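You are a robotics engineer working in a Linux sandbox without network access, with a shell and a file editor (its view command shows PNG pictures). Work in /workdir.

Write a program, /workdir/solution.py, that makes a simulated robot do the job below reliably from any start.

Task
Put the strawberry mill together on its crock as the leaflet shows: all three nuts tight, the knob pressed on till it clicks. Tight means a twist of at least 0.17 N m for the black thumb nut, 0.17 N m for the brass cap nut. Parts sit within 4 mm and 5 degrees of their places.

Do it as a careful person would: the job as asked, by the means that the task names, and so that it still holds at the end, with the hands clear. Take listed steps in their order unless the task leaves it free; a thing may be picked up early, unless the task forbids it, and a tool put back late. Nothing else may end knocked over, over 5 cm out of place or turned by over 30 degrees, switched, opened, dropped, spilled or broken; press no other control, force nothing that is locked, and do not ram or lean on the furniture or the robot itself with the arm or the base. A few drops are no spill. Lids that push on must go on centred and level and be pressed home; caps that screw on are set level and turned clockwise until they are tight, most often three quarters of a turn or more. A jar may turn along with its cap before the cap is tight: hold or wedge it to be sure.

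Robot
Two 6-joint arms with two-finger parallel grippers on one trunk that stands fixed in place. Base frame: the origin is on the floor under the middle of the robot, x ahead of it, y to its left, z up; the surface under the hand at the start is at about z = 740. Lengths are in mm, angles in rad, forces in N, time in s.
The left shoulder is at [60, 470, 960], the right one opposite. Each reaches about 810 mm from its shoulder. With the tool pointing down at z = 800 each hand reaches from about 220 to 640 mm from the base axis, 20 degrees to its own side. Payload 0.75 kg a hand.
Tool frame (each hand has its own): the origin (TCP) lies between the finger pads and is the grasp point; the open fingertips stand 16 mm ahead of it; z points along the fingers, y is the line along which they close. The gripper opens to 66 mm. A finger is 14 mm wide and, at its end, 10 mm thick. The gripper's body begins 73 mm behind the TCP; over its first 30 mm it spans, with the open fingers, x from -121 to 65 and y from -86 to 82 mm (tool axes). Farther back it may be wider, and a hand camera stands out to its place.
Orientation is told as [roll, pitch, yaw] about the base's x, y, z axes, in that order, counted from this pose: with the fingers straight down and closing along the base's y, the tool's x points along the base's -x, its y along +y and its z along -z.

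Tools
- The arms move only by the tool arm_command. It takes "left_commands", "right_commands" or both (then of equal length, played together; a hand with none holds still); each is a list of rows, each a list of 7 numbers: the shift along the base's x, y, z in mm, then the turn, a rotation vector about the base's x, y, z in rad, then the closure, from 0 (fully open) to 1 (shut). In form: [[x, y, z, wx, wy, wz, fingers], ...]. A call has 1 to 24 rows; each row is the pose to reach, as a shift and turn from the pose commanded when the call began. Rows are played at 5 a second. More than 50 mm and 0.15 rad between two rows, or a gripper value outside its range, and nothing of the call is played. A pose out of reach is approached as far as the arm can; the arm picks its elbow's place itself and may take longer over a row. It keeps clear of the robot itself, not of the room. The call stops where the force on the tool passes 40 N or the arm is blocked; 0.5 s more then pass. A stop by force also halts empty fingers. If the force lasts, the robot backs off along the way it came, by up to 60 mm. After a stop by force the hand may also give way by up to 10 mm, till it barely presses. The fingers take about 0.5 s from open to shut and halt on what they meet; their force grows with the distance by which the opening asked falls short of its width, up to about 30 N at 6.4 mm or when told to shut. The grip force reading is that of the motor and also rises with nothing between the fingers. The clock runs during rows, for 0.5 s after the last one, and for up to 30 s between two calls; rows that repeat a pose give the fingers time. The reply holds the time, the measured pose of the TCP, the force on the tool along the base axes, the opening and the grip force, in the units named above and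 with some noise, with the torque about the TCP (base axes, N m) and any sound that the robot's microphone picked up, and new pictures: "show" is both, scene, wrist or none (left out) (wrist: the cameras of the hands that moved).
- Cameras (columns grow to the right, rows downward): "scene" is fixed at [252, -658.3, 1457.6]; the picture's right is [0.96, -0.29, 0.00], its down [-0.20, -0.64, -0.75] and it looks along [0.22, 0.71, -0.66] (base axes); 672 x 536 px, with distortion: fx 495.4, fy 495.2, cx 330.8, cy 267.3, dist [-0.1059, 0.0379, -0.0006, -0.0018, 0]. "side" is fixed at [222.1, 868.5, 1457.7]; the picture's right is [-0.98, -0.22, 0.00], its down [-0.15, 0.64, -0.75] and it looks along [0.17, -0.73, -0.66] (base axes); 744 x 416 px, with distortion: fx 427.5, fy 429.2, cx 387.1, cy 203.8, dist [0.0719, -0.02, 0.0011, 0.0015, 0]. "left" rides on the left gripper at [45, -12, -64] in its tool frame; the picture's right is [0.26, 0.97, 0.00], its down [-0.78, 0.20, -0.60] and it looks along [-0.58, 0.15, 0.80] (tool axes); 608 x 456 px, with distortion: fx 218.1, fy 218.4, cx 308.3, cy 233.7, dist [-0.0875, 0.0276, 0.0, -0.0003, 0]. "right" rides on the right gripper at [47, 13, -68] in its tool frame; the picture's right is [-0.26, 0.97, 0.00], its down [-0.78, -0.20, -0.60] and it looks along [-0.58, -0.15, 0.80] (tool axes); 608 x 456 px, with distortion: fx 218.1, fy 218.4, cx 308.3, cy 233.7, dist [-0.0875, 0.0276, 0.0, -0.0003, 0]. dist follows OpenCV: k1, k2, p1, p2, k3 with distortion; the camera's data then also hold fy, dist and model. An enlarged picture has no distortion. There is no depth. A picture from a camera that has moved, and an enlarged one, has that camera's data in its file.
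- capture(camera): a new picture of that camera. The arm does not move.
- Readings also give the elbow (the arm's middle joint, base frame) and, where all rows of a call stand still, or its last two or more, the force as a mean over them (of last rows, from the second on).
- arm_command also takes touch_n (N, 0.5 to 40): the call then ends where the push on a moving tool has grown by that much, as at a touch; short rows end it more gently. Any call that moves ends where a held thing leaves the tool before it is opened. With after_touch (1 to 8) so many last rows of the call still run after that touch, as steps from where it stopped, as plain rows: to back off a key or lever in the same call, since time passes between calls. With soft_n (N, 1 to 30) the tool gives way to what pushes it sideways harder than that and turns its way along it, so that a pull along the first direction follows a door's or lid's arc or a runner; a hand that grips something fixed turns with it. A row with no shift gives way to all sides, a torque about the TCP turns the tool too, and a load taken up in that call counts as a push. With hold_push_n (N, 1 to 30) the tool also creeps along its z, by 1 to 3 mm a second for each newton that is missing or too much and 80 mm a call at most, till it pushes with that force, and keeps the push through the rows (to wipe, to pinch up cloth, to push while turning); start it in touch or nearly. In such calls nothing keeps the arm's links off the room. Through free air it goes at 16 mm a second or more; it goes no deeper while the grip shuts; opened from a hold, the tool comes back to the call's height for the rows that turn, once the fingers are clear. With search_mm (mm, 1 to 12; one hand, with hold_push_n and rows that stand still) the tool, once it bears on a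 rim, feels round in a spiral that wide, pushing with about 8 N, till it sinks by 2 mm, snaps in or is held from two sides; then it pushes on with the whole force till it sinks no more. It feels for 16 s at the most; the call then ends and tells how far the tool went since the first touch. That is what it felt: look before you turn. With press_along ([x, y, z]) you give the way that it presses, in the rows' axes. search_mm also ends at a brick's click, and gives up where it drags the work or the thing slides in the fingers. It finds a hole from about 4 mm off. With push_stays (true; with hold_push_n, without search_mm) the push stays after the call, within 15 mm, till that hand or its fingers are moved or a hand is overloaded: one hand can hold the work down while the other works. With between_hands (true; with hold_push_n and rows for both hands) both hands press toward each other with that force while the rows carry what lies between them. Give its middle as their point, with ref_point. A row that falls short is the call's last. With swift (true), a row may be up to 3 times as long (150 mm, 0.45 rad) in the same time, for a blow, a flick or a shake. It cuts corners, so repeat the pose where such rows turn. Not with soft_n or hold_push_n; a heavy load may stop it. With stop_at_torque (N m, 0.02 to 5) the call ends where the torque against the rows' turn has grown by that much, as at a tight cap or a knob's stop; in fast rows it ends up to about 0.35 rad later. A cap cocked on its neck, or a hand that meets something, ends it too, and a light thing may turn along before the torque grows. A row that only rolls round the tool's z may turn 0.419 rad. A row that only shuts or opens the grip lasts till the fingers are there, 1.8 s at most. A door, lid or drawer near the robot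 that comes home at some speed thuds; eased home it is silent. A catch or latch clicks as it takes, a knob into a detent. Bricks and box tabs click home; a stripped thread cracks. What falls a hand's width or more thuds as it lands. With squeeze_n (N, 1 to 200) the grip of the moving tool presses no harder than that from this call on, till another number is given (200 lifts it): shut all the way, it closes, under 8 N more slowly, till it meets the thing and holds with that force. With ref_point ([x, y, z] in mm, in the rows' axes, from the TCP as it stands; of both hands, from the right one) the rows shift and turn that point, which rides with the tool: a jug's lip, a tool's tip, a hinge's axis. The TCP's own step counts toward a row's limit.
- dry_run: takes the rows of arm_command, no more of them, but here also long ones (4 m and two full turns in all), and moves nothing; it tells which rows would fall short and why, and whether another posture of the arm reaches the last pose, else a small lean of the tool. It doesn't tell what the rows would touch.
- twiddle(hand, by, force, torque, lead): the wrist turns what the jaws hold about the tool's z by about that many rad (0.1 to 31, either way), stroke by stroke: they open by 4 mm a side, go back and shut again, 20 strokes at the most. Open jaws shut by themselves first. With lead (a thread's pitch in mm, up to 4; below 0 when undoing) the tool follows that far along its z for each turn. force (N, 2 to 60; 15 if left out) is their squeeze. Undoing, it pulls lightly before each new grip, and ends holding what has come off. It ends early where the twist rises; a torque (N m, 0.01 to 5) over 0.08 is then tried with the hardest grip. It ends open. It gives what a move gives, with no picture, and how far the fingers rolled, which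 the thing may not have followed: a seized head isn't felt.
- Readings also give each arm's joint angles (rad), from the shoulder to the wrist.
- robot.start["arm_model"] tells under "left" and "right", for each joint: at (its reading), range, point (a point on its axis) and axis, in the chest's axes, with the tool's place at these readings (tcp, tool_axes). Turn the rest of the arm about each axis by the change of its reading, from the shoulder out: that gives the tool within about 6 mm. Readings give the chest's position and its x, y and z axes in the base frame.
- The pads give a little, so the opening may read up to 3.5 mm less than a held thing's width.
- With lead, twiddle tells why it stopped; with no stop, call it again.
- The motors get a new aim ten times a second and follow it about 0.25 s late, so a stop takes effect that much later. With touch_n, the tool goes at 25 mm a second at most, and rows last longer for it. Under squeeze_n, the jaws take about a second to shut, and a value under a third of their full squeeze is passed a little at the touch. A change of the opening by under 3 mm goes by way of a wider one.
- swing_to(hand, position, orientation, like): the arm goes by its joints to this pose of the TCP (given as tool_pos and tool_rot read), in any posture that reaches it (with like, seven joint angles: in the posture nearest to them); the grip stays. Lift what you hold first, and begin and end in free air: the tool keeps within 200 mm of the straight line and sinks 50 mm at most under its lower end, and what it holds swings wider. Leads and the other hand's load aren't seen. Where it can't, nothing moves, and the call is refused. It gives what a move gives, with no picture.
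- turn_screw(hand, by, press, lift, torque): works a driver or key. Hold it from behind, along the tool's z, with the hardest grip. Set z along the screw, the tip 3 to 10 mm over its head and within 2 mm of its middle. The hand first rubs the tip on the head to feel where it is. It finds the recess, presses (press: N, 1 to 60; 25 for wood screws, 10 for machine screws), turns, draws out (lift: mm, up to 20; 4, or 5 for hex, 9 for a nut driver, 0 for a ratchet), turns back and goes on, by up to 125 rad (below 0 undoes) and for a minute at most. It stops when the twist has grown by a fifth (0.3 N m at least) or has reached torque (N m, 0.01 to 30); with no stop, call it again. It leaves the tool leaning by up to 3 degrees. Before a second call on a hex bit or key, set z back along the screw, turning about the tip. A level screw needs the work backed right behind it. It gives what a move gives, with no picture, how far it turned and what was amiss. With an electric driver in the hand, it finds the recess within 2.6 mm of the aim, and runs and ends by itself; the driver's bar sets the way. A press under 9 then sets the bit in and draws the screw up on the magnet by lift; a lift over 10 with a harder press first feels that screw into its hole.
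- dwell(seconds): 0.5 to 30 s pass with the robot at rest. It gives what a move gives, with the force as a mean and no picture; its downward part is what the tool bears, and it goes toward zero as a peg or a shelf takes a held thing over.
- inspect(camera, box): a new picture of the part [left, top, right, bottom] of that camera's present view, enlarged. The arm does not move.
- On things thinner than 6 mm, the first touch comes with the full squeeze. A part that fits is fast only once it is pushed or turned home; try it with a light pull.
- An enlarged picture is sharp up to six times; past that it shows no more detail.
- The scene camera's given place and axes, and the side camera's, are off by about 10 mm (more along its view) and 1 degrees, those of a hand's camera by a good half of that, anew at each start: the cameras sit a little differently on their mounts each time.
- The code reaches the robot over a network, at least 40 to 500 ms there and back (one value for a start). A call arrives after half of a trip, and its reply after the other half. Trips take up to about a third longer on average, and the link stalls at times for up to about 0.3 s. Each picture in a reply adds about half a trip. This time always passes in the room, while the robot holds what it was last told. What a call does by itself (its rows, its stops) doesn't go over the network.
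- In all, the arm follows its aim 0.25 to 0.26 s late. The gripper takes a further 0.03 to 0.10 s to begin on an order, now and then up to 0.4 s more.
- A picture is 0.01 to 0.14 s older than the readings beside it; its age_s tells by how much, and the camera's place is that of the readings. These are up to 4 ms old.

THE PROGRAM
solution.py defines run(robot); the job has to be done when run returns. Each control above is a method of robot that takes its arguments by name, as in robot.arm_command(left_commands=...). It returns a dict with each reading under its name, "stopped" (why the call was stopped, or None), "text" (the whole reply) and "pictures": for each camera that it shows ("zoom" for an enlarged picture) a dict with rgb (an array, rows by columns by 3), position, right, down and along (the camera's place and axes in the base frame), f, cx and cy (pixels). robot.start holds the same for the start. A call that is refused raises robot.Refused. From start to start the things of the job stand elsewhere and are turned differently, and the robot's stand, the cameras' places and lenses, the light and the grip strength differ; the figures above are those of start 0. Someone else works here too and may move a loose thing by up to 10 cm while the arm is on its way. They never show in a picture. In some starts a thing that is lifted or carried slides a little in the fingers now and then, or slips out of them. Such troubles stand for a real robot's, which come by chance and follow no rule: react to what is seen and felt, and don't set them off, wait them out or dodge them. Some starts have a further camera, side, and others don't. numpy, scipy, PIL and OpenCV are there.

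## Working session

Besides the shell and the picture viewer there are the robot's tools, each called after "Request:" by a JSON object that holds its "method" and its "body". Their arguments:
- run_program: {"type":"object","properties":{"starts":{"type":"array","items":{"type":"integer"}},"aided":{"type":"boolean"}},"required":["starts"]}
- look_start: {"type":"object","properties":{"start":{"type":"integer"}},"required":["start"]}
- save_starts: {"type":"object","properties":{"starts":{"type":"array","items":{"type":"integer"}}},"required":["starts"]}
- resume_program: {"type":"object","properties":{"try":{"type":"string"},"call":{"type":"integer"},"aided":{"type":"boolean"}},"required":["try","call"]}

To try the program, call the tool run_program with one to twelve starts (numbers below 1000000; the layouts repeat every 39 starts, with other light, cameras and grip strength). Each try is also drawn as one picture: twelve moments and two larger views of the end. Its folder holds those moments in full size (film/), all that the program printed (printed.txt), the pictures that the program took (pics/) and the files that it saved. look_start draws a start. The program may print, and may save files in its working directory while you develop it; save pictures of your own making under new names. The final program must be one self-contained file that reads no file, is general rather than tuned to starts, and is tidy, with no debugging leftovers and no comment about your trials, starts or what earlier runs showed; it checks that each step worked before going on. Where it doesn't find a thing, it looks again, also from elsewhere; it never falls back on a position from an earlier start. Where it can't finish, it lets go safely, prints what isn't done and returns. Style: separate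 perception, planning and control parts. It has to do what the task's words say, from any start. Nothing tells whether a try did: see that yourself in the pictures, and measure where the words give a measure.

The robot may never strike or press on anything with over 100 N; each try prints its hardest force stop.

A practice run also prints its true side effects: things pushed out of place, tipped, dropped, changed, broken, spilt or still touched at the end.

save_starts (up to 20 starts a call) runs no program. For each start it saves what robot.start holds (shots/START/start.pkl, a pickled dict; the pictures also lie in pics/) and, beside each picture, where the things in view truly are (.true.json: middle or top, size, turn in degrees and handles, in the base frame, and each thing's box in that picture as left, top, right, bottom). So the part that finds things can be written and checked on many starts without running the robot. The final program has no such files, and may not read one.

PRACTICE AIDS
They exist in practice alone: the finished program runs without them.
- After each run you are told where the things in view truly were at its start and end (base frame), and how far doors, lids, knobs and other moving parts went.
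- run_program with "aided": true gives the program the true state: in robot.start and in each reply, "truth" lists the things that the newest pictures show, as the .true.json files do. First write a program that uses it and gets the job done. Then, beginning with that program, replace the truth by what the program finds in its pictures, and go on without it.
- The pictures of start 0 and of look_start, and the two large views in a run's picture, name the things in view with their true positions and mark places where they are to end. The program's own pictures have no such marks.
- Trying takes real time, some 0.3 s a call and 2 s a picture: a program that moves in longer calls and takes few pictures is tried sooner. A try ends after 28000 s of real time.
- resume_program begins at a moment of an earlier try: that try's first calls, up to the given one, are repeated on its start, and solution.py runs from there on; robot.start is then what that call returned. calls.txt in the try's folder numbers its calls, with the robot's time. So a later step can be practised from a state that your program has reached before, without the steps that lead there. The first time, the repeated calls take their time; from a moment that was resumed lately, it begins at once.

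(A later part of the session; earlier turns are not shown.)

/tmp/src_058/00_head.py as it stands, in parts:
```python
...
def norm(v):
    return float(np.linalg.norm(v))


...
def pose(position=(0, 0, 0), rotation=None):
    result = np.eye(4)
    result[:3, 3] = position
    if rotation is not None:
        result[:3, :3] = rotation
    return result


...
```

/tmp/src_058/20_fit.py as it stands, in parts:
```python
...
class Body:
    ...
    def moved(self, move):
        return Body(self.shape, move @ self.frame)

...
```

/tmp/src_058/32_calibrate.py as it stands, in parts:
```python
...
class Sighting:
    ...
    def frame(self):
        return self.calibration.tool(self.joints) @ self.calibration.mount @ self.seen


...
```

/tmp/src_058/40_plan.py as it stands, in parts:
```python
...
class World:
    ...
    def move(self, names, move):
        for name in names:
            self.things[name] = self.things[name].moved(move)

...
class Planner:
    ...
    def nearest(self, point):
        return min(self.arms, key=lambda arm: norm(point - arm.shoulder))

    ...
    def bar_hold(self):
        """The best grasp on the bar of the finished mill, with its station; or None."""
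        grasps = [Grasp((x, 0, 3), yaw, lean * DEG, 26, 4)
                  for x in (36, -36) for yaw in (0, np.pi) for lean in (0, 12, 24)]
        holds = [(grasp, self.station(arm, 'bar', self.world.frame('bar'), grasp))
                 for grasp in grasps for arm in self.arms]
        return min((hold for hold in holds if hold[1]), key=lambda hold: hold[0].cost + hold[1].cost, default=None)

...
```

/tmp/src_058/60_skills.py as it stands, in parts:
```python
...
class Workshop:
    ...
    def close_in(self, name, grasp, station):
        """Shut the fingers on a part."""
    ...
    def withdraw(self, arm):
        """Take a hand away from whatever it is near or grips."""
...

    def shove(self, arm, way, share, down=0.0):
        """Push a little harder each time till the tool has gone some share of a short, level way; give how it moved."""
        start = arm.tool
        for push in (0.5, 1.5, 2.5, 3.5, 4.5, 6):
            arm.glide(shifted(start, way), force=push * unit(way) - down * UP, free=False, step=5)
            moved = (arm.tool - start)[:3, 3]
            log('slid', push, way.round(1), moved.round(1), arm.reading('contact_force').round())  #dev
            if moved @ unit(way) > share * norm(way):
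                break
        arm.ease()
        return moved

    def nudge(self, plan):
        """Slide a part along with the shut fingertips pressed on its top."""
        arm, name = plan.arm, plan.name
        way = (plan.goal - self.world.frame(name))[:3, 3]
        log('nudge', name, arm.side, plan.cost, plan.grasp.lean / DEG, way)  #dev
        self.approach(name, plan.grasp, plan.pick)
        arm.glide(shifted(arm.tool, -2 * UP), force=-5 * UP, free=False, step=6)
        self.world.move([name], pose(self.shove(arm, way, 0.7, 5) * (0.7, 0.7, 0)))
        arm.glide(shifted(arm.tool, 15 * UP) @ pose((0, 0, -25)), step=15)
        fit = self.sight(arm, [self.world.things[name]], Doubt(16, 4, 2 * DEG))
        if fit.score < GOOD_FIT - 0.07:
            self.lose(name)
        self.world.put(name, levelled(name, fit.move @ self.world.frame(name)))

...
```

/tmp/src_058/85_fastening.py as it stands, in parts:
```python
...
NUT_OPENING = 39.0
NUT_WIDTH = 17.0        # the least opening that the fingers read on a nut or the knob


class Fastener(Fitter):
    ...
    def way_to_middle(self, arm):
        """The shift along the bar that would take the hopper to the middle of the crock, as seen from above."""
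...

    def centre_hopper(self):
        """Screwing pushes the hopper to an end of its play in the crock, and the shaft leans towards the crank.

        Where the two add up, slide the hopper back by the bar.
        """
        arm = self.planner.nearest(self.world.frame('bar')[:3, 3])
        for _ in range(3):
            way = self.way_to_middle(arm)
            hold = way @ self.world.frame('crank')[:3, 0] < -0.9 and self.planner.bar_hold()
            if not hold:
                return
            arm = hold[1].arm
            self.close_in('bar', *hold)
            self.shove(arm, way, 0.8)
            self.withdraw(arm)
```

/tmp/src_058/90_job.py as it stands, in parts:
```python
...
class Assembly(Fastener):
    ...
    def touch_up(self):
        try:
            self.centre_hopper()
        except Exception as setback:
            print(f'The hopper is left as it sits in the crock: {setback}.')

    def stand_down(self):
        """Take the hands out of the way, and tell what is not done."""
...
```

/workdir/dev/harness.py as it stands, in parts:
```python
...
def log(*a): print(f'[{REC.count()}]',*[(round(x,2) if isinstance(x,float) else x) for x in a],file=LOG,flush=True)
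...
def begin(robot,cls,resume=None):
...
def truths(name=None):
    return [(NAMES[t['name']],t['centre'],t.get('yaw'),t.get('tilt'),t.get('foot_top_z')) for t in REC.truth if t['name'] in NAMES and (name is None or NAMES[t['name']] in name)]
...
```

```bash
cd /workdir && ls runs/*/ck_kno.pkl | tr '\n' ' '; echo; for f in runs/04[789]_*/log.txt runs/05[3-6]_*/log.txt; do if grep -q "off middle" $f; then echo "== $f $(grep 'checkpoint kno' $f | cut -c1-8)"; grep -E "off middle|slid" $f | tail -14 | cut -c1-110; fi; done
```

```text
runs/039_start1/ck_kno.pkl runs/039_start2/ck_kno.pkl runs/039_start4/ck_kno.pkl runs/039_start6/ck_kno.pkl runs/039_start8/ck_kno.pkl runs/039_start9/ck_kno.pkl runs/041_start16/ck_kno.pkl runs/041_start23/ck_kno.pkl runs/041_start24/ck_kno.pkl runs/041_start25/ck_kno.pkl runs/041_start26/ck_kno.pkl runs/041_start39/ck_kno.pkl runs/041_start46/ck_kno.pkl runs/041_start53/ck_kno.pkl runs/045_start22/ck_kno.pkl runs/045_start27/ck_kno.pkl runs/045_start39/ck_kno.pkl runs/045_start40/ck_kno.pkl runs/045_start42/ck_kno.pkl runs/045_start44/ck_kno.pkl runs/045_start48/ck_kno.pkl runs/045_start50/ck_kno.pkl runs/045_start51/ck_kno.pkl runs/045_start54/ck_kno.pkl runs/045_start60/ck_kno.pkl runs/045_start64/ck_kno.pkl runs/047_start41/ck_kno.pkl runs/047_start43/ck_kno.pkl runs/047_start45/ck_kno.pkl runs/047_start47/ck_kno.pkl runs/047_start52/ck_kno.pkl runs/047_start56/ck_kno.pkl runs/047_start57/ck_kno.pkl runs/047_start58/ck_kno.pkl runs/047_start59/ck_kno.pkl runs/047_start61/ck_kno.pkl runs/048_start45/ck_kno.pkl runs/048_start55/ck_kno.pkl runs/048_start62/ck_kno.pkl runs/048_start63/ck_kno.pkl runs/048_start66/ck_kno.pkl runs/048_start78/ck_kno.pkl runs/048_start79/ck_kno.pkl runs/048_start80/ck_kno.pkl runs/048_start82/ck_kno.pkl runs/049_start49/ck_kno.pkl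 runs/049_start65/ck_kno.pkl runs/049_start81/ck_kno.pkl runs/049_start83/ck_kno.pkl runs/049_start84/ck_kno.pkl runs/049_start85/ck_kno.pkl runs/049_start86/ck_kno.pkl runs/049_start87/ck_kno.pkl runs/049_start88/ck_kno.pkl runs/049_start89/ck_kno.pkl runs/049_start90/ck_kno.pkl runs/049_start91/ck_kno.pkl runs/050_start100/ck_kno.pkl runs/050_start101/ck_kno.pkl runs/050_start102/ck_kno.pkl runs/050_start92/ck_kno.pkl runs/050_start93/ck_kno.pkl runs/050_start94/ck_kno.pkl runs/050_start95/ck_kno.pkl runs/050_start96/ck_kno.pkl runs/050_start97/ck_kno.pkl runs/050_start98/ck_kno.pkl runs/050_start99/ck_kno.pkl runs/051_start103/ck_kno.pkl runs/051_start104/ck_kno.pkl runs/051_start105/ck_kno.pkl runs/051_start117/ck_kno.pkl runs/051_start118/ck_kno.pkl runs/051_start119/ck_kno.pkl runs/051_start120/ck_kno.pkl runs/051_start121/ck_kno.pkl runs/051_start122/ck_kno.pkl runs/051_start123/ck_kno.pkl runs/051_start125/ck_kno.pkl runs/056_start31/ck_kno.pkl runs/056_start37/ck_kno.pkl runs/056_start38/ck_kno.pkl 
== runs/047_start41/log.txt [975] ch
[980] off middle [ 2.32 -0.19  0.28] [('crock', [394.0, 224.0, 795.0], 116.0, 0, [740.0, 851.0]), ('hopper', [
[990] slid 0.5 [ 1.  -2.1  0. ] [ 0.6 -0.9 -0.1] [-8.  7.  3.]
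[991] slid 1.5 [ 1.  -2.1  0. ] [ 0.2 -4.4  0.3] [-5.  7. -2.]
[999] off middle [-2.45  0.86 -0.18] [('crock', [394.0, 224.0, 795.0], 116.0, 0, [740.0, 851.0]), ('hopper', [
[1010] slid 0.5 [-1.1  2.2  0. ] [-0.5  0.8 -0.1] [ 9. -9. -3.]
[1011] slid 1.5 [-1.1  2.2  0. ] [-1.2  2.5 -0.1] [ 6. -7. -2.]
[1019] off middle [0.84 0.46 0.67] [('crock', [394.0, 224.0, 795.0], 116.0, 0, [740.0, 851.0]), ('hopper', [39
== runs/047_start43/log.txt [1005] c
[1010] off middle [1.96 0.27 0.22] [('crock', [353.0, 184.0, 795.0], 111.0, 0, [740.0, 851.0]), ('hopper', [35
[1018] slid 0.5 [ 0.7 -1.8 -0. ] [ 0.4 -0.4  0. ] [-8.  8.  2.]
[1019] slid 1.5 [ 0.7 -1.8 -0. ] [ 0.7 -1.2  0. ] [-4.  7. -1.]
[1020] slid 2.5 [ 0.7 -1.8 -0. ] [ 1.3 -3.7  0.6] [-2.  6. -3.]
[1028] off middle [-1.75  0.82 -0.13] [('crock', [353.0, 184.0, 795.0], 111.0, 0, [740.0, 851.0]), ('hopper', 
[1036] slid 0.5 [-0.6  1.6  0. ] [-0.1  0.4 -0. ] [ 8. -8. -1.]
[1037] slid 1.5 [-0.6  1.6  0. ] [-0.6  1.9  0.1] [ 7. -9. -1.]
[1045] off middle [1.04 0.31 0.65] [('crock', [352.0, 184.0, 795.0], 111.0, 0, [740.0, 851.0]), ('hopper', [35
== runs/047_start45/log.txt [1082] c
[1087] off middle [-2.13 -1.03  0.14] [('crock', [375.0, -138.0, 795.0], 160.0, 0, [740.0, 851.0]), ('hopper',
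[1095] slid 0.5 [ 2.  -0.7 -0. ] [ 0.7  0.4 -0.1] [-10.  -6.   1.]
[1096] slid 1.5 [ 2.  -0.7 -0. ] [ 4.8 -1.1  0.2] [-1.  4. -1.]
[1104] off middle [ 2.66 -1.04 -0.05] [('crock', [375.0, -139.0, 795.0], 160.0, 0, [740.0, 851.0]), ('hopper',
[1112] slid 0.5 [-2.5  0.9  0. ] [-0.4  0.1 -0.2] [ 8.  5. -2.]
[1113] slid 1.5 [-2.5  0.9  0. ] [-2.2  0.5  0.1] [5. 0. 1.]
[1121] off middle [-0.41 -0.89  0.84] [('crock', [375.0, -139.0, 795.0], 160.0, 0, [740.0, 851.0]), ('hopper',
== runs/047_start47/log.txt [861] ch
[866] off middle [-2.48  0.2  -0.37] [('crock', [397.0, -144.0, 795.0], -19.0, 0, [740.0, 851.0]), ('hopper', 
[877] slid 0.5 [-2.3  0.8  0. ] [-0.7 -0.5  0.1] [8. 5. 0.]
[878] slid 1.5 [-2.3  0.8  0. ] [-2.1 -0.2  0.1] [ 0. -4.  3.]
[879] slid 2.5 [-2.3  0.8  0. ] [-3.3  0.3  0.1] [-0. -7.  4.]
[887] off middle [ 2.01 -0.35 -0.01] [('crock', [397.0, -144.0, 795.0], -19.0, 0, [740.0, 851.0]), ('hopper', 
[896] slid 0.5 [ 1.9 -0.7  0. ] [ 1.5  0.5 -0.2] [-11.  -8.   1.]
[897] slid 1.5 [ 1.9 -0.7  0. ] [ 4.3 -1.4 -0.1] [1. 4. 0.]
[905] off middle [-2.47 -0.01 -0.29] [('crock', [397.0, -144.0, 795.0], -19.0, 0, [740.0, 851.0]), ('hopper', 
[916] slid 0.5 [-2.3  0.8 -0. ] [-1.1 -0.2 -0. ] [10.  6. -2.]
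[917] slid 1.5 [-2.3  0.8 -0. ] [-2.8  0.3  0.3] [ 1. -3. -1.]
== runs/047_start52/log.txt [992] ch
[997] off middle [1.56 0.18 0.62] [('crock', [330.0, 155.0, 795.0], 143.0, 0, [740.0, 851.0]), ('hopper', [329
[1011] slid 0.5 [ 1.3 -0.9 -0. ] [ 0.8 -0.7 -0.2] [-8.  9.  1.]
[1012] slid 1.5 [ 1.3 -0.9 -0. ] [ 1.6 -1.   0.1] [-5.  4. -4.]
[1020] off middle [-0.43 -0.38 -0.02] [('crock', [330.0, 155.0, 795.0], 143.0, 0, [740.0, 851.0]), ('hopper', 
== runs/047_start56/log.txt [962] ch
[966] off middle [-2.43 -0.3  -0.2 ] [('crock', [400.0, 158.0, 795.0], 8.0, 0, [740.0, 851.0]), ('hopper', [40
[975] slid 0.5 [-2.4 -0.3 -0. ] [-0.8  0.4  0.1] [10. -8. -3.]
[976] slid 1.5 [-2.4 -0.3 -0. ] [-1.5  0.2  0.1] [ 8. -3.  2.]
[977] slid 2.5 [-2.4 -0.3 -0. ] [-3.9 -0.7 -0.1] [6. 0. 4.]
[985] off middle [ 2.3   0.29 -0.07] [('crock', [400.0, 158.0, 795.0], 8.0, 0, [740.0, 851.0]), ('hopper', [39
[993] slid 0.5 [2.3 0.3 0. ] [ 1.2 -0.3  0.3] [-10.   8.   3.]
[994] slid 1.5 [2.3 0.3 0. ] [4.2 1.4 0.2] [-6.  2. -2.]
[1002] off middle [-2.35 -0.72 -0.24] [('crock', [400.0, 158.0, 795.0], 8.0, 0, [740.0, 851.0]), ('hopper', [4
[1012] slid 0.5 [-2.3 -0.3 -0. ] [-1.2  0.3 -0.5] [11. -8. -0.]
[1013] slid 1.5 [-2.3 -0.3 -0. ] [-1.9  0.3 -0.2] [ 2.  1. -1.]
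[1014] slid 2.5 [-2.3 -0.3 -0. ] [-4.3 -0.9 -0.3] [4. 2. 3.]
== runs/047_start57/log.txt [969] ch
[974] off middle [ 1.3  -0.89  0.33] [('crock', [361.0, 194.0, 795.0], -24.0, 0, [740.0, 851.0]), ('hopper', [
== runs/047_start58/log.txt [1037] c
[1041] off middle [ 2.31 -0.04  0.39] [('crock', [372.0, 156.0, 795.0], -174.0, 0, [740.0, 851.0]), ('hopper',
[1051] slid 0.5 [ 2.3  0.3 -0. ] [ 0.5 -0.2 -0. ] [-11.   7.   2.]
[1052] slid 1.5 [ 2.3  0.3 -0. ] [ 2.9  0.2 -0.1] [-9.  5.  1.]
[1060] off middle [-1.58 -0.31  0.  ] [('crock', [372.0, 156.0, 795.0], -174.0, 0, [740.0, 851.0]), ('hopper',
[1070] slid 0.5 [-1.6 -0.2 -0. ] [-0.5  0.3  0.2] [ 9. -6. -2.]
[1071] slid 1.5 [-1.6 -0.2 -0. ] [-1.7  0.2 -0.1] [ 7. -3.  1.]
[1079] off middle [ 0.32  0.07 -0.26] [('crock', [372.0, 156.0, 795.0], -174.0, 0, [740.0, 851.0]), ('hopper',
== runs/047_start59/log.txt [1020] c
[1025] off middle [-2.34 -0.01 -0.13] [('crock', [413.0, -160.0, 795.0], 177.0, 0, [740.0, 851.0]), ('hopper',
[1033] slid 0.5 [-2.3  0.1  0. ] [-1.  -0.2 -0.1] [11.  7. -2.]
[1034] slid 1.5 [-2.3  0.1  0. ] [-1.8  0.1  0.1] [ 5.  0. -1.]
[1035] slid 2.5 [-2.3  0.1  0. ] [-3.4 -0.1 -0. ] [ 5. -1.  1.]
[1043] off middle [1.42 0.01 0.24] [('crock', [413.0, -160.0, 795.0], 177.0, 0, [740.0, 851.0]), ('hopper', [4
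[1055] slid 0.5 [ 1.4 -0.1  0. ] [ 0.3  0.1 -0. ] [-8. -5.  1.]
[1056] slid 1.5 [ 1.4 -0.1  0. ] [ 3.8 -0.9  0.5] [-4. -1. -2.]
[1064] off middle [-2.3   1.02 -0.24] [('crock', [413.0, -160.0, 795.0], 177.0, 0, [740.0, 851.0]), ('hopper',
[1074] slid 0.5 [-2.3  0.1 -0. ] [-1.4 -0.2  0.1] [10.  8. -2.]
[1075] slid 1.5 [-2.3  0.1 -0. ] [-2.3  0.3 -0.1] [ 5. -0.  1.]
== runs/047_start61/log.txt [1018] c
[1023] off middle [2.13 0.98 0.15] [('crock', [333.0, 183.0, 795.0], -56.0, 0, [740.0, 851.0]), ('hopper', [33
[1032] slid 0.5 [ 1.1 -1.8 -0. ] [ 0.9 -1.  -0.1] [-7.  8.  2.]
[1033] slid 1.5 [ 1.1 -1.8 -0. ] [ 1.6 -2.5  0. ] [-6.  7.  2.]
[1041] off middle [-2.04 -0.78 -0.2 ] [('crock', [332.0, 183.0, 795.0], -56.0, 0, [740.0, 851.0]), ('hopper', 
[1050] slid 0.5 [-1.1  1.7  0. ] [-0.3  0.4 -0.2] [ 7. -6. -3.]
[1051] slid 1.5 [-1.1  1.7  0. ] [-1.6  1.5 -0.2] [ 7. -9. -2.]
[1059] off middle [ 0.41 -0.44  0.15] [('crock', [332.0, 183.0, 795.0], -56.0, 0, [740.0, 851.0]), ('hopper', 
== runs/048_start45/log.txt [980] ch
[985] off middle [ 2.28 -0.95  0.44] [('crock', [374.0, -117.0, 795.0], 155.0, 0, [740.0, 851.0]), ('hopper', 
[997] slid 0.5 [ 2.1 -0.9 -0. ] [0.3 0.  0. ] [-10.  -6.   1.]
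[998] slid 1.5 [ 2.1 -0.9 -0. ] [ 3.9 -2.5 -0.2] [-10.  -6.   0.]
[1006] off middle [-2.54 -0.24 -0.17] [('crock', [375.0, -117.0, 795.0], 155.0, 0, [740.0, 851.0]), ('hopper',
[1015] slid 0.5 [-2.3  1.   0. ] [-0.8  0.3  0.1] [ 7.  4. -2.]
[1016] slid 1.5 [-2.3  1.   0. ] [-4.6  2.   0. ] [ 6.  2. -0.]
[1024] off middle [ 2.28 -0.48  0.13] [('crock', [375.0, -116.0, 795.0], 155.0, 0, [740.0, 851.0]), ('hopper',
[1032] slid 0.5 [ 2.1 -0.9 -0. ] [ 0.5  0.1 -0.1] [-4. -2.  1.]
[1033] slid 1.5 [ 2.1 -0.9 -0. ] [ 4.  -2.5 -0.2] [ 6. 12. -2.]
== runs/048_start55/log.txt [988] ch
[993] off middle [-1.13  1.05 -0.02] [('crock', [424.0, -156.0, 795.0], 166.0, 0, [740.0, 851.0]), ('hopper', 
== runs/048_start62/log.txt [1023] c
[1027] off middle [-2.58 -0.12  0.  ] [('crock', [399.0, 205.0, 795.0], 4.0, 0, [740.0, 851.0]), ('hopper', [4
[1039] slid 0.5 [-2.6 -0.2 -0. ] [-1.6 -0.4 -0.2] [ 8. -6. -0.]
[1040] slid 1.5 [-2.6 -0.2 -0. ] [-3.2 -0.7 -0.2] [10. -5.  0.]
[1048] off middle [1.75 0.55 0.13] [('crock', [399.0, 205.0, 795.0], 4.0, 0, [740.0, 851.0]), ('hopper', [397.
[1059] slid 0.5 [1.7 0.1 0. ] [0.7 0.1 0. ] [-11.   7.   3.]
[1060] slid 1.5 [1.7 0.1 0. ] [4.1 2.1 0.5] [-4.  1. -2.]
[1068] off middle [-2.07 -1.04 -0.12] [('crock', [399.0, 205.0, 795.0], 4.0, 0, [740.0, 851.0]), ('hopper', [4
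[1076] slid 0.5 [-2.1 -0.2 -0. ] [-1.1 -0.3  0.4] [12. -7. -3.]
[1077] slid 1.5 [-2.1 -0.2 -0. ] [-2.9 -0.4  0.4] [ 9. -4.  3.]
== runs/048_start63/log.txt [1054] c
[1059] off middle [2.03 1.36 0.03] [('crock', [429.0, -156.0, 795.0], -19.0, 0, [740.0, 851.0]), ('hopper', [4
[1069] slid 0.5 [ 1.9 -0.6 -0. ] [ 0.8 -0.4 -0.4] [-9. -4.  2.]
[1070] slid 1.5 [ 1.9 -0.6 -0. ] [ 4.9 -1.8  1.7] [-11.  -5.  -5.]
[1078] off middle [-2.34  1.35 -0.15] [('crock', [429.0, -156.0, 795.0], -19.0, 0, [740.0, 851.0]), ('hopper',
[1088] slid 0.5 [-2.2  0.7  0. ] [-0.3 -0.1 -0.1] [14.  9. -0.]
[1089] slid 1.5 [-2.2  0.7  0. ] [-1.6  0.3 -0.1] [12.  5.  1.]
[1090] slid 2.5 [-2.2  0.7  0. ] [-4.9  1.3 -0. ] [ 1. -4. -0.]
[1098] off middle [2.03 0.55 0.14] [('crock', [428.0, -157.0, 795.0], -20.0, 0, [740.0, 851.0]), ('hopper', [4
[1109] slid 0.5 [ 1.9 -0.7  0. ] [1.  0.1 0. ] [-12.  -6.   0.]
[1110] slid 1.5 [ 1.9 -0.7  0. ] [ 4.3 -2.1  0.2] [-5. -2. -2.]
== runs/048_start66/log.txt [1033] c
[1038] off middle [-0.72  1.3  -0.29] [('crock', [331.0, -101.0, 795.0], 163.0, 0, [740.0, 851.0]), ('hopper',
== runs/048_start78/log.txt [1017] c
[365] slid 0.5 [ 13.8 -11.6   0. ] [11.9 -7.1 -0.2] [-10.  -4.  10.]
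[1021] off middle [-2.01 -1.17 -0.12] [('crock', [422.0, 191.0, 795.0], -167.0, 0, [740.0, 851.0]), ('hopper',
[1031] slid 0.5 [-2.  -0.4 -0. ] [-0.6  0.1 -0. ] [12. -6. -1.]
[1032] slid 1.5 [-2.  -0.4 -0. ] [-2.9 -0.8 -0.4] [ 3.  0. -1.]
[1040] off middle [ 1.79 -0.7   0.01] [('crock', [422.0, 191.0, 795.0], -167.0, 0, [740.0, 851.0]), ('hopper',
[1051] slid 0.5 [1.7 0.4 0. ] [-0.   0.3 -0.4] [-10.   4.   0.]
[1052] slid 1.5 [1.7 0.4 0. ] [ 4.5  1.5 -0.7] [-10.   4.   0.]
[1060] off middle [-2.38 -1.11 -0.21] [('crock', [423.0, 191.0, 795.0], -167.0, 0, [740.0, 851.0]), ('hopper',
[1069] slid 0.5 [-2.3 -0.5 -0. ] [-0.3 -0.2  0.1] [ 7. -3. -4.]
[1070] slid 1.5 [-2.3 -0.5 -0. ] [-3.4 -1.6  0.2] [12. -5. -2.]
== runs/048_start79/log.txt [1059] c
[1064] off middle [-2.53  0.61  0.01] [('crock', [390.0, -107.0, 795.0], -14.0, 0, [740.0, 851.0]), ('hopper',
[1079] slid 0.5 [-2.4  0.7  0. ] [-0.6  0.1  0. ] [12. 10. -2.]
[1080] slid 1.5 [-2.4  0.7  0. ] [-4.5  1.2  0.3] [ 3. -1. -3.]
[1088] off middle [2.35 0.25 0.61] [('crock', [390.0, -107.0, 795.0], -14.0, 0, [740.0, 851.0]), ('hopper', [3
[1098] slid 0.5 [ 2.3 -0.6  0. ] [1.1 0.1 0. ] [-7. -5.  3.]
[1099] slid 1.5 [ 2.3 -0.6  0. ] [ 4.4 -1.8  0.6] [-9. -6. -5.]
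[1107] off middle [-2.67  1.31 -0.06] [('crock', [390.0, -107.0, 795.0], -14.0, 0, [740.0, 851.0]), ('hopper',
[1116] slid 0.5 [-2.6  0.7 -0. ] [-2.1  0.1  0.1] [12. 10. -0.]
[1117] slid 1.5 [-2.6  0.7 -0. ] [-4.3  1.2 -0. ] [ -6. -11.   2.]
== runs/048_start80/log.txt [1104] c
[1109] off middle [1.89 0.96 0.31] [('crock', [390.0, 226.0, 795.0], 115.0, 0, [740.0, 851.0]), ('hopper', [38
[1117] slid 0.5 [ 0.8 -1.7 -0. ] [ 0.9 -1.4 -0.1] [-8.  7.  2.]
[1125] off middle [0.68 1.1  0.17] [('crock', [390.0, 226.0, 795.0], 115.0, 0, [740.0, 851.0]), ('hopper', [38
== runs/048_start82/log.txt [942] ch
[947] off middle [2.25 0.87 0.26] [('crock', [348.0, 186.0, 795.0], 114.0, 0, [740.0, 851.0]), ('hopper', [346
[955] slid 0.5 [ 1. -2. -0.] [ 1.2 -1.7  0.1] [-7.  8.  2.]
[963] off middle [1.03 0.52 0.82] [('crock', [348.0, 186.0, 795.0], 114.0, 0, [740.0, 851.0]), ('hopper', [347
== runs/049_start49/log.txt [1216] c
[1220] off middle [2.4  0.86 0.47] [('crock', [481.0, 130.0, 795.0], -15.0, 0, [740.0, 851.0]), ('hopper', [47
[1229] slid 0.5 [ 2.3 -0.6 -0. ] [ 1.9 -0.4 -0. ] [-13.  11.   1.]
[1237] off middle [0.57 1.16 0.12] [('crock', [481.0, 130.0, 795.0], -15.0, 0, [740.0, 851.0]), ('hopper', [48
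== runs/049_start65/log.txt [982] ch
[986] off middle [ 1.95 -0.53  0.36] [('crock', [377.0, 156.0, 795.0], 10.0, 0, [740.0, 851.0]), ('hopper', [3
[1001] slid 0.5 [ 1.9  0.3 -0. ] [ 0.8 -0.2 -0.1] [-10.   7.   3.]
[1002] slid 1.5 [ 1.9  0.3 -0. ] [4.5 0.7 0.2] [-2. -2. -2.]
[1010] off middle [-2.38 -0.49  0.03] [('crock', [377.0, 156.0, 795.0], 10.0, 0, [740.0, 851.0]), ('hopper', [
[1019] slid 0.5 [-2.3 -0.4  0. ] [-0.7  0.3 -0. ] [10. -6. -1.]
[1020] slid 1.5 [-2.3 -0.4  0. ] [-4.5 -0.4 -0. ] [ 5. -2. -3.]
[1028] off middle [ 2.01 -0.84  0.35] [('crock', [377.0, 156.0, 795.0], 10.0, 0, [740.0, 851.0]), ('hopper', [
[1037] slid 0.5 [2.  0.4 0. ] [ 0.9 -0.2 -0. ] [-10.   7.   2.]
[1038] slid 1.5 [2.  0.4 0. ] [ 3.3  1.  -0.2] [-3. -2.  0.]
== runs/049_start81/log.txt [965] ch
[970] off middle [-1.05  1.16  0.18] [('crock', [335.0, -98.0, 795.0], -11.0, 0, [740.0, 851.0]), ('hopper', [
== runs/049_start83/log.txt [1039] c
[525] slid 0.5 [-13.8  11.6   0. ] [-12.7  10.7   0.7] [ 9.  1. -0.]
[537] slid 0.5 [-15.6   9.    0. ] [-14.9   6.9   0.3] [8. 2. 1.]
[1044] off middle [ 1.79 -1.09  0.16] [('crock', [358.0, 200.0, 795.0], 128.0, 0, [740.0, 851.0]), ('hopper', 
[1052] slid 0.5 [ 1.1 -1.4  0. ] [ 0.6 -0.9  0.3] [-9.  8.  3.]
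[1053] slid 1.5 [ 1.1 -1.4  0. ] [ 1.  -1.9  0.4] [-5.  5. -4.]
[1061] off middle [-0.01 -0.63 -0.05] [('crock', [358.0, 200.0, 795.0], 128.0, 0, [740.0, 851.0]), ('hopper', 
== runs/049_start84/log.txt [1070] c
[1075] off middle [2.55 0.14 0.5 ] [('crock', [373.0, -118.0, 795.0], 155.0, 0, [740.0, 851.0]), ('hopper', [3
[1083] slid 0.5 [ 2.3 -1.  -0. ] [ 1.4 -0.1 -0. ] [-10.  -6.   1.]
[1084] slid 1.5 [ 2.3 -1.  -0. ] [ 4.  -2.5 -0. ] [-6. -1. -1.]
[1092] off middle [-2.54  0.89  0.13] [('crock', [373.0, -118.0, 795.0], 155.0, 0, [740.0, 851.0]), ('hopper',
[1104] slid 0.5 [-2.3  1.   0. ] [-0.7  0.1 -0.1] [10.  7. -2.]
[1105] slid 1.5 [-2.3  1.   0. ] [-4.1  2.3  0.2] [10.  6. -2.]
[1113] off middle [2.46 0.08 0.52] [('crock', [373.0, -118.0, 795.0], 155.0, 0, [740.0, 851.0]), ('hopper', [3
[1122] slid 0.5 [ 2.2 -1.  -0. ] [0.4 0.  0. ] [-7. -4.  2.]
[1123] slid 1.5 [ 2.2 -1.  -0. ] [ 3.7 -2.   0. ] [-8. -2.  2.]
== runs/049_start85/log.txt [1223] c
[1228] off middle [-1.86 -1.18  0.19] [('crock', [433.0, -66.0, 795.0], -1.0, 0, [740.0, 851.0]), ('hopper', [
[1236] slid 0.5 [ 1.9 -0.  -0. ] [ 0.5  0.4 -0.1] [-11.  -8.   2.]
[1237] slid 1.5 [ 1.9 -0.  -0. ] [ 3.1  0.2 -0.2] [-5. -2.  3.]
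[1245] off middle [ 0.77 -0.96 -0.2 ] [('crock', [433.0, -66.0, 795.0], -1.0, 0, [740.0, 851.0]), ('hopper', [
== runs/049_start86/log.txt [972] ch
[977] off middle [-2.38  0.59 -0.32] [('crock', [431.0, -167.0, 795.0], -18.0, 0, [740.0, 851.0]), ('hopper', 
[988] slid 0.5 [-2.3  0.8  0. ] [-0.9  0.3 -0.2] [10.  4. -2.]
[989] slid 1.5 [-2.3  0.8  0. ] [-3.7  1.5 -0. ] [10.  6.  0.]
[997] off middle [2.34 0.22 0.52] [('crock', [431.0, -167.0, 795.0], -18.0, 0, [740.0, 851.0]), ('hopper', [42
[1006] slid 0.5 [ 2.2 -0.8 -0. ] [1.5 0.3 0. ] [-10.  -5.   1.]
[1007] slid 1.5 [ 2.2 -0.8 -0. ] [ 3.8 -1.8  0.2] [ 1.  4. -6.]
[1015] off middle [-2.21  0.97 -0.17] [('crock', [431.0, -167.0, 795.0], -18.0, 0, [740.0, 851.0]), ('hopper',
[1026] slid 0.5 [-2.1  0.7  0. ] [-1.   0.5 -0.1] [10.  6. -3.]
[1027] slid 1.5 [-2.1  0.7  0. ] [-3.5  1.5  0.1] [ 7.  3. -1.]
== runs/049_start87/log.txt [1030] c
[1034] off middle [ 2.02  0.06 -0.27] [('crock', [380.0, 152.0, 795.0], -172.0, 0, [740.0, 851.0]), ('hopper',
[1045] slid 0.5 [ 2.   0.3 -0. ] [ 0.7 -0.2 -0.1] [-8.  6.  1.]
[1046] slid 1.5 [ 2.   0.3 -0. ] [3.3 1.2 0.2] [-2. -2.  0.]
[1054] off middle [-0.37 -1.13  0.1 ] [('crock', [380.0, 152.0, 795.0], -173.0, 0, [740.0, 851.0]), ('hopper',
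== runs/049_start88/log.txt [1116] c
[1120] off middle [ 2.07  0.63 -0.71] [('crock', [480.0, 128.0, 795.0], -13.0, 0, [740.0, 851.0]), ('hopper', 
[1129] slid 0.5 [ 2.  -0.5 -0.1] [ 0.1 -0.2  0.1] [-13.   9.   2.]
[1130] slid 1.5 [ 2.  -0.5 -0.1] [ 1.4 -0.5  0.1] [-10.   6.   2.]
[1131] slid 2.5 [ 2.  -0.5 -0.1] [5.  0.5 0.2] [-9.  6.  1.]
[1139] off middle [-2.36 -0.63 -0.22] [('crock', [480.0, 128.0, 795.0], -12.0, 0, [740.0, 851.0]), ('hopper', 
[1148] slid 0.5 [-2.3  0.5  0. ] [-1.4  0.4  0.1] [ 15. -11.   0.]
[1149] slid 1.5 [-2.3  0.5  0. ] [-4.2  0.4  0.2] [10. -7.  1.]
[1157] off middle [1.75 0.05 0.13] [('crock', [480.0, 128.0, 795.0], -12.0, 0, [740.0, 851.0]), ('hopper', [47
[1172] slid 0.5 [ 1.7 -0.4  0. ] [ 0.1 -0.2 -0. ] [-8.  5.  2.]
[1173] slid 1.5 [ 1.7 -0.4  0. ] [ 3.7 -0.2 -0.1] [-4.  1.  1.]
== runs/049_start89/log.txt [1114] c
[311] slid 0.5 [-11.6 -13.8   0. ] [-12.1 -12.3   0.4] [ 8.  8. -1.]
[1119] off middle [2.18 0.95 0.06] [('crock', [382.0, 198.0, 795.0], 110.0, 0, [740.0, 851.0]), ('hopper', [38
[1128] slid 0.5 [ 0.8 -2.  -0. ] [ 0.3 -0.6  0.2] [-8.  8.  2.]
[1129] slid 1.5 [ 0.8 -2.  -0. ] [ 1.3 -2.8  0.1] [-6.  8.  2.]
[1137] off middle [-0.85  0.84 -0.11] [('crock', [382.0, 198.0, 795.0], 110.0, 0, [740.0, 851.0]), ('hopper', 
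== runs/049_start90/log.txt [1093] c
[1098] off middle [ 2.4  -0.46  0.25] [('crock', [352.0, 177.0, 795.0], -62.0, 0, [740.0, 851.0]), ('hopper', 
[1106] slid 0.5 [ 1.1 -2.1  0. ] [ 1.3 -1.9  0.1] [-8.  9.  3.]
[1114] off middle [-0.08 -0.68 -0.11] [('crock', [352.0, 177.0, 795.0], -62.0, 0, [740.0, 851.0]), ('hopper', 
== runs/049_start91/log.txt [1154] c
[1159] off middle [ 2.05  0.61 -0.06] [('crock', [325.0, 158.0, 795.0], 142.0, 0, [740.0, 851.0]), ('hopper', 
[1169] slid 0.5 [ 1.6 -1.2 -0. ] [ 0.3 -0.2 -0. ] [-8.  8. -0.]
[1170] slid 1.5 [ 1.6 -1.2 -0. ] [ 0.5 -0.2  0. ] [-7.  8.  1.]
[1171] slid 2.5 [ 1.6 -1.2 -0. ] [ 2.1 -1.  -0. ] [-6.  7. -0.]
[1179] off middle [-0.22  0.05  0.16] [('crock', [325.0, 158.0, 795.0], 142.0, 0, [740.0, 851.0]), ('hopper', 
== runs/056_start31/log.txt [1009] c
[1014] off middle [2.19 0.86 0.06] [('crock', [377.0, 202.0, 795.0], 113.0, 0, [740.0, 851.0]), ('hopper', [37
[1022] slid 0.5 [ 0.9 -2.  -0. ] [ 1.1 -1.4  0.1] [-7.  7.  3.]
[1023] slid 1.5 [ 0.9 -2.  -0. ] [ 0.8 -2.2  0. ] [-5.  6. -4.]
[1032] off middle [-0.51  1.11 -0.29] [('crock', [377.0, 202.0, 795.0], 113.0, 0, [740.0, 851.0]), ('hopper', 
== runs/056_start37/log.txt [1012] c
[1017] off middle [ 2.35 -0.33  0.89] [('crock', [378.0, 178.0, 795.0], -176.0, 0, [740.0, 851.0]), ('hopper',
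[1028] slid 0.5 [ 2.3  0.2 -0. ] [ 0.5 -0.3 -0.1] [-8.  5.  0.]
[1029] slid 1.5 [ 2.3  0.2 -0. ] [ 3.9  0.6 -0.1] [-8.  4.  1.]
[1038] off middle [-1.61 -0.6   0.09] [('crock', [378.0, 178.0, 795.0], -176.0, 0, [740.0, 851.0]), ('hopper',
== runs/056_start38/log.txt [940] ch
[945] off middle [ 2.37 -0.07  0.31] [('crock', [346.0, -96.0, 795.0], -18.0, 0, [740.0, 851.0]), ('hopper', [
[953] slid 0.5 [ 2.3 -0.7  0. ] [0.5 0.2 0. ] [-12.  -9.   0.]
[954] slid 1.5 [ 2.3 -0.7  0. ] [ 4.5 -2.1  0.2] [-11.  -6.  -4.]
[962] off middle [-2.47  0.75 -0.18] [('crock', [346.0, -97.0, 795.0], -18.0, 0, [740.0, 851.0]), ('hopper', [
```

```bash
cd /workdir && cat dev/main.py dev/main2.py | head -40; tail -30 runs/056_start38/solution.py; cat runs/058_start135/calls.txt | tail -50 | cut -c1-160; ls runs/058_start135/film runs/058_start135/pics | tail -30
```

```text
def main(robot):
    job=begin(robot,Assembly)
    job.build()
    if not job.undone: job.touch_up()
    job.stand_down()
    print('undone',job.undone,job.link.readings['time'])
def main(robot):
    job=begin(robot,Assembly)
    far=any(t['name']=='red crank knob' and t['centre'][0]>610 for t in robot.start['truth']) or any(t['name']=='mill crank' and t['tilt']>60 for t in robot.start['truth'])
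    if far:
        job.explore(); snapshot(job,'map')
    else:
        job.undone=job.undone[:]; step=job.step
        def stop(name):
            if name=='nut': raise SystemExit
            step(name)
        job.step=stop
        try: job.build()
        except SystemExit: pass
    print('undone',job.undone,job.link.readings['time'])
    vars(job).update(ck['job']); vars(job.world).update(ck['world'])
    for n,F in ck['things'].items(): job.world.put(n,F)
    for a,(d,c) in zip(job.arms,ck['arms']): vars(a).update(d); vars(a.calibration).update(c); a.take_readings()
    for a,f in zip(job.arms,ck.get('friction',())): vars(a.friction).update(f)
    return job
def truths(name=None):
    return [(NAMES[t['name']],t['centre'],t.get('yaw'),t.get('tilt'),t.get('foot_top_z')) for t in REC.truth if t['name'] in NAMES and (name is None or NAMES[t['name']] in name)]
def side_shot(camera='scene',point=None,half=60):
    """a zoomed picture from a fixed camera, for the developer's eyes"""
    d=json.load(open(f'/workdir/start0/pics/000_{camera}.json')); d['rgb']=np.zeros((9,9,3)); px=Picture(d).project(np.array(point,float))
    r=REC.inspect(camera=camera,box=[int(px[0]-half),int(px[1]-half*.75),int(px[0]+half),int(px[1]+half*.75)])
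    cv2.imwrite(f'fit{REC.count():04d}_{camera}.jpg',overlay(Picture(r['pictures']['zoom']),text=str(REC.count())))
def err(A,seat):
    F=A.tool@A.grip; return (difference(seat,F,seat[:3,3])*SIX).round(1)
MOVES=open('moves.txt','w'); _follow=Arm.follow
def follow(self,waypoints,**k):
    q=self.joints; l=self.friction.lead.copy(); r=_follow(self,waypoints,**k); f=lambda v:' '.join(f'{x*1000:6.1f}' for x in v)
    print(REC.count(),self.side[0],'F' if k.get('free',True) else 'c',len(waypoints),'want',f(waypoints[-1]-q),'| miss',f(self.joints-waypoints[-1]),'| lead',f(self.friction.lead),'| band',f(self.friction.band),file=MOVES,flush=True); return r
Arm.follow=follow
import json
def run(robot):
    try: main(robot)
    except Exception: print(REC.count(),traceback.format_exc().strip().split('\n')[-1][:200]); log(traceback.format_exc())
    finally: REC.save()
def main(robot):
    job=begin(robot,Assembly)
    job.build()
    if not job.undone: job.touch_up()
    job.stand_down()
    print('undone',job.undone,job.link.readings['time'])
1160 1851.6 s arm_command
1161 1851.8 s inspect
1162 1853.4 s arm_command
1163 1854.4 s arm_command
1164 1854.7 s inspect
1165 1856.3 s arm_command
1166 1857.3 s arm_command
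1167 1858.8 s arm_command
1168 1860.2 s arm_command
1169 1860.3 s inspect
1170 1863.5 s arm_command
1171 1863.7 s inspect
1172 1864.7 s arm_command
1173 1864.8 s inspect
1174 1866.1 s arm_command
1175 1867.2 s arm_command
1176 1869.0 s arm_command
1177 1869.1 s inspect
1178 1874.8 s arm_command
1179 1876.0 s arm_command
1180 1876.1 s inspect
1181 1876.4 s inspect
1182 1878.2 s arm_command
1183 1879.2 s arm_command
1184 1880.0 s arm_command
1185 1880.9 s arm_command
1186 1881.9 s arm_command
1187 1882.0 s inspect
1188 1883.0 s arm_command
1189 1884.0 s arm_command
1190 1885.0 s arm_command
1191 1886.0 s arm_command
1192 1887.1 s arm_command
1193 1888.1 s arm_command
1194 1889.1 s arm_command
1195 1890.2 s arm_command
1196 1891.2 s arm_command
1197 1892.2 s arm_command
1198 1893.0 s arm_command
1199 1894.1 s arm_command
1200 1895.1 s arm_command
1201 1896.7 s arm_command
1202 1897.9 s arm_command
1203 1903.6 s arm_command
1204 1904.4 s arm_command
1205 1904.5 s inspect
1206 1905.0 s inspect
1207 1906.2 s arm_command
1208 1907.2 s arm_command
1209 1910.3 s arm_command
916_zoom.json
916_zoom.png
925_zoom.json
925_zoom.png
927_zoom.json
927_zoom.png
936_zoom.json
936_zoom.png
938_zoom.json
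938_zoom.png
948_zoom.json
948_zoom.png
950_zoom.json
950_zoom.png
960_zoom.json
960_zoom.png
962_zoom.json
962_zoom.png
972_zoom.json
972_zoom.png
974_zoom.json
974_zoom.png
983_zoom.json
983_zoom.png
985_zoom.json
985_zoom.png
994_zoom.json
994_zoom.png
996_zoom.json
996_zoom.png
```

```bash
cd /workdir && python3 - <<'E'
import re
p='src/60_skills.py'; s=open(p).read()
old='''    def shove(self, arm, way, share, down=0.0):
        """Push a little harder each time till the tool has gone some share of a short, level way; give how it moved."""
        start = arm.tool
        for push in (0.5, 1.5, 2.5, 3.5, 4.5, 6):
'''
new='''    def shove(self, arm, way, share, pushes, down=0.0):
        """Push a little harder each time till the tool has gone some share of a short, level way; give how it moved."""
        start = arm.tool
        for push in pushes:
'''
assert old in s; s=s.replace(old,new)
old="self.shove(arm, way, 0.7, 5)"; assert old in s
s=s.replace("        self.world.move([name], pose(self.shove(arm, way, 0.7, 5) * (0.7, 0.7, 0)))\n","        moved = self.shove(arm, way, 0.7, (0.5, 1.5, 2.5, 3.5, 4.5, 6), down=5)\n        self.world.move([name], pose(moved * (0.7, 0.7, 0)))\n")
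open(p,'w').write(s)
p='src/85_fastening.py'; s=open(p).read()
a=s.index('    def centre_hopper(self):')
s=s[:a]+'''    def centre_hopper(self):
        """Screwing pushes the hopper to an end of its play in the crock: slide it back to the middle by the bar.

        The soft arm goes some millimetres for each newton, so the push grows by small steps.
        """
        arm = self.planner.nearest(self.world.frame('bar')[:3, 3])
        for _ in range(4):
            way = self.way_to_middle(arm)
            hold = norm(way) > OFF_MIDDLE and self.planner.bar_hold()
            if not hold:
                return
            arm = hold[1].arm
            self.close_in('bar', *hold)
            self.shove(arm, way, 0.75, np.arange(0.3, 4, 0.15))
            self.withdraw(arm)
'''
s=s.replace("NUT_WIDTH = 17.0        # the least opening that the fingers read on a nut or the knob\n","NUT_WIDTH = 17.0        # the least opening that the fingers read on a nut or the knob\nOFF_MIDDLE = 1.1        # how far the hopper may be left from the middle of the crock\n")
open(p,'w').write(s)
E
cat > dev/cm1.py <<'E'
def rel():
    T={t[0]:t for t in truths(['crock','hopper','sieve','paddle','bar','cap'])}
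    c=np.array(T['crock'][1][:2]); return {k:(np.array(v[1][:2])-c).tolist() for k,v in T.items() if k!='crock'},c.tolist()
def main(robot):
    job=begin(robot,Assembly)
    for k in range(3):
        log('CYCLE',k)
        job.touch_up()
        log('RESULT',rel())
        if k==2: break
        arm=job.planner.nearest(job.world.frame('bar')[:3,3])
        hold=job.planner.bar_hold(); arm=hold[1].arm
        job.close_in('bar',*hold)
        log('UPSET')
        job.shove(arm,job.world.frame('crank')[:3,0]*(-1)**(k+1)*3*(1,1,0),0.9,(0.5,1.5,2.5))
        job.withdraw(arm)
    job.stand_down()
E
bash dev/build.sh dev/harness.py dev/cm1.py
```

```text
3398 solution.py
```

Request:
{"method": "resume_program", "body": {"try": "056_start38", "call": 940, "aided": true}}

```text
start 38: the program crashed; ended at 1749 s after 0 calls; force stops 0; side effects: none; picture: runs/059_start38/film.png
truly, at the start (base frame, mm): stoneware crock middle [370.0, 60.0, 795.0], turned 64.0 degrees; mill hopper middle [499.0, 330.0, 775.0], turned -89.0 degrees; sieve disc middle [343.0, 382.0, 754.0], turned 91.0 degrees; mill paddle middle [544.0, -41.0, 773.0], turned -11.0 degrees; red bridge bar middle [455.0, -255.0, 759.0], turned 0.0 degrees; mill crank middle [453.0, -459.0, 748.0], turned 2.0 degrees; black thumb nut middle [357.0, -468.0, 747.0], turned 118.0 degrees; black thumb nut middle [389.0, -345.0, 751.0], turned -154.0 degrees; brass cap nut middle [606.0, -148.0, 748.0], turned 155.0 degrees; red crank knob middle [317.0, -250.0, 761.0], turned 142.0 degrees; yellow hopper tray middle [429.0, 329.0, 749.0], turned -89.0 degrees; yellow crank tray middle [455.0, -305.0, 748.0], turned -90.0 degrees; mill leaflet middle [747.0, 66.0, 873.0],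 turned -91.0 degrees
truly, at the end (base frame, mm): stoneware crock middle [345.0, -98.0, 795.0], turned -21.0 degrees; mill hopper middle [344.0, -96.0, 831.0], turned 160.0 degrees; sieve disc middle [342.0, -96.0, 813.0], turned -172.0 degrees; mill paddle middle [343.0, -95.0, 840.0], turned 31.0 degrees; red bridge bar middle [343.0, -96.0, 852.0], turned -20.0 degrees; mill crank middle [468.0, -457.0, 748.0], turned 2.0 degrees; black thumb nut middle [263.0, -66.0, 862.0], turned -63.0 degrees; black thumb nut middle [424.0, -126.0, 862.0], turned 22.0 degrees; brass cap nut middle [361.0, -62.0, 823.0], turned 146.0 degrees; red crank knob middle [288.0, -80.0, 872.0], turned -29.0 degrees; yellow hopper tray middle [429.0, 329.0, 749.0], turned -89.0 degrees; yellow crank tray middle [455.0, -305.0, 748.0], turned -90.0 degrees
Traceback (most recent call last):
  File "solution.py", line 3379, in run
    try: main(robot)
         ~~~~^^^^^^^
  File "solution.py", line 3386, in main
    job=begin(robot,Assembly)
  File "solution.py", line 3349, in begin
    r=pickle.load(open(f,'rb'))['readings']
      ~~~~~~~~~~~^^^^^^^^^^^^^^
EOFError: Ran out of input

During handling of the above exception, another exception occurred:

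Traceback (most recent call last):
  File "solution.py", line 3380, in run
    except Exception: print(REC.count(),traceback.format_exc().strip().split('\n')[-1][:200]); log(traceback.format_exc())
                            ^^^
NameError: name 'REC' is not defined. Did you mean: 'RED'?

During handling of the above exception, another exception occurred:

Traceback (most recent call last):
  File "solution.py", line 3381, in run
    finally: REC.save()
             ^^^
NameError: name 'REC' is not defined. Did you mean: 'RED'?
```

```bash
cd /workdir && cp solution.py /tmp/dev_cm1.py && cp /tmp/solution_058.py solution.py && ls -la --time-style=full-iso runs/059_start38 | head; find runs -name 'ck_*.pkl' -size 0; diff -r src /tmp/src_058
```

```text
total 1496
drwxr-xr-x   3 agent agent    4096 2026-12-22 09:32:27.327353202 +0000 .
drwxr-xr-x 218 agent agent   12288 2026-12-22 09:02:20.411434348 +0000 ..
-rw-r--r--   1 agent agent   22100 1970-01-01 00:00:00.000000000 +0000 calls.txt
drwxr-xr-x   2 agent agent    4096 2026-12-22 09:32:27.323353202 +0000 film
-rw-r--r--   1 agent agent 1304231 1970-01-01 00:00:00.000000000 +0000 film.png
-rw-r--r--   1 agent agent       0 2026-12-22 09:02:21.695434291 +0000 log.txt
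-rw-r--r--   1 agent agent       0 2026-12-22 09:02:21.695434291 +0000 moves.txt
-rw-r--r--   1 agent agent    1154 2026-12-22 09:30:54.199357384 +0000 printed.txt
-rw-r--r--   1 agent agent  172207 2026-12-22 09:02:20.416334524 +0000 solution.py
diff -r src/60_skills.py /tmp/src_058/60_skills.py
255c255
<     def shove(self, arm, way, share, pushes, down=0.0):
---
>     def shove(self, arm, way, share, down=0.0):
258c258
<         for push in pushes:
---
>         for push in (0.5, 1.5, 2.5, 3.5, 4.5, 6):
274,275c274
<         moved = self.shove(arm, way, 0.7, (0.5, 1.5, 2.5, 3.5, 4.5, 6), down=5)
<         self.world.move([name], pose(moved * (0.7, 0.7, 0)))
---
>         self.world.move([name], pose(self.shove(arm, way, 0.7, 5) * (0.7, 0.7, 0)))
diff -r src/85_fastening.py /tmp/src_058/85_fastening.py
11d10
< OFF_MIDDLE = 1.1        # how far the hopper may be left from the middle of the crock
213c212
<         """Screwing pushes the hopper to an end of its play in the crock: slide it back to the middle by the bar.
---
>         """Screwing pushes the hopper to an end of its play in the crock, and the shaft leans towards the crank.
215c214
<         The soft arm goes some millimetres for each newton, so the push grows by small steps.
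---
>         Where the two add up, slide the hopper back by the bar.
218c217
<         for _ in range(4):
---
>         for _ in range(3):
220c219
<             hold = norm(way) > OFF_MIDDLE and self.planner.bar_hold()
---
>             hold = way @ self.world.frame('crank')[:3, 0] < -0.9 and self.planner.bar_hold()
225c224
<             self.shove(arm, way, 0.75, np.arange(0.3, 4, 0.15))
---
>             self.shove(arm, way, 0.8)
```

```bash
cd /workdir && python3 - <<'E'
p='src/85_fastening.py'; s=open(p).read()
a=s.index('    def centre_hopper(self):')
s=s[:a]+'''    def centre_hopper(self):
        """Screwing pushes the hopper to an end of its play in the crock: slide it back to the middle by the bar.

        The soft arm goes some millimetres for each newton, so the push grows by small steps.  The shaft leans
        towards the crank, so that end of the play is the worse one, and gets more tries.
        """
        arm = self.planner.nearest(self.world.frame('bar')[:3, 3])
        for count in range(5):
            way = self.way_to_middle(arm)
            at_worse_end = way @ self.world.frame('crank')[:3, 0] < 0
            hold = norm(way) > OFF_MIDDLE and (count < 3 or at_worse_end) and self.planner.bar_hold()
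            if not hold:
                return
            arm = hold[1].arm
            self.close_in('bar', *hold)
            self.shove(arm, way, 0.7, np.arange(0.3, 4, 0.15))
            self.withdraw(arm)
'''
s=s.replace("OFF_MIDDLE = 1.1 ","OFF_MIDDLE = 1.0 ")
open(p,'w').write(s)
E
bash dev/build.sh && diff /tmp/solution_058.py solution.py; awk 'length>120' solution.py | wc -l; grep -cE "#dev|log\(|truth" solution.py; python3 -c "import runpy; m=runpy.run_path('solution.py'); print(m['OFF_MIDDLE'], m['run'])"; cp solution.py /tmp/solution_060.py
```

```text
3254 solution.py
2372c2372
<     def shove(self, arm, way, share, down=0.0):
---
>     def shove(self, arm, way, share, pushes, down=0.0):
2375c2375
<         for push in (0.5, 1.5, 2.5, 3.5, 4.5, 6):
---
>         for push in pushes:
2389c2389,2390
<         self.world.move([name], pose(self.shove(arm, way, 0.7, 5) * (0.7, 0.7, 0)))
---
>         moved = self.shove(arm, way, 0.7, (0.5, 1.5, 2.5, 3.5, 4.5, 6), down=5)
>         self.world.move([name], pose(moved * (0.7, 0.7, 0)))
2946a2948
> OFF_MIDDLE = 1.0        # how far the hopper may be left from the middle of the crock
3141c3143
<         """Screwing pushes the hopper to an end of its play in the crock, and the shaft leans towards the crank.
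---
>         """Screwing pushes the hopper to an end of its play in the crock: slide it back to the middle by the bar.
3143c3145,3146
<         Where the two add up, slide the hopper back by the bar.
---
>         The soft arm goes some millimetres for each newton, so the push grows by small steps.  The shaft leans
>         towards the crank, so that end of the play is the worse one, and gets more tries.
3146c3149
<         for _ in range(3):
---
>         for count in range(5):
3148c3151,3152
<             hold = way @ self.world.frame('crank')[:3, 0] < -0.9 and self.planner.bar_hold()
---
>             at_worse_end = way @ self.world.frame('crank')[:3, 0] < 0
>             hold = norm(way) > OFF_MIDDLE and (count < 3 or at_worse_end) and self.planner.bar_hold()
3153c3157
<             self.shove(arm, way, 0.8)
---
>             self.shove(arm, way, 0.7, np.arange(0.3, 4, 0.15))
0
2
1.0 <function run at 0x7f16fbcff9c0>
```

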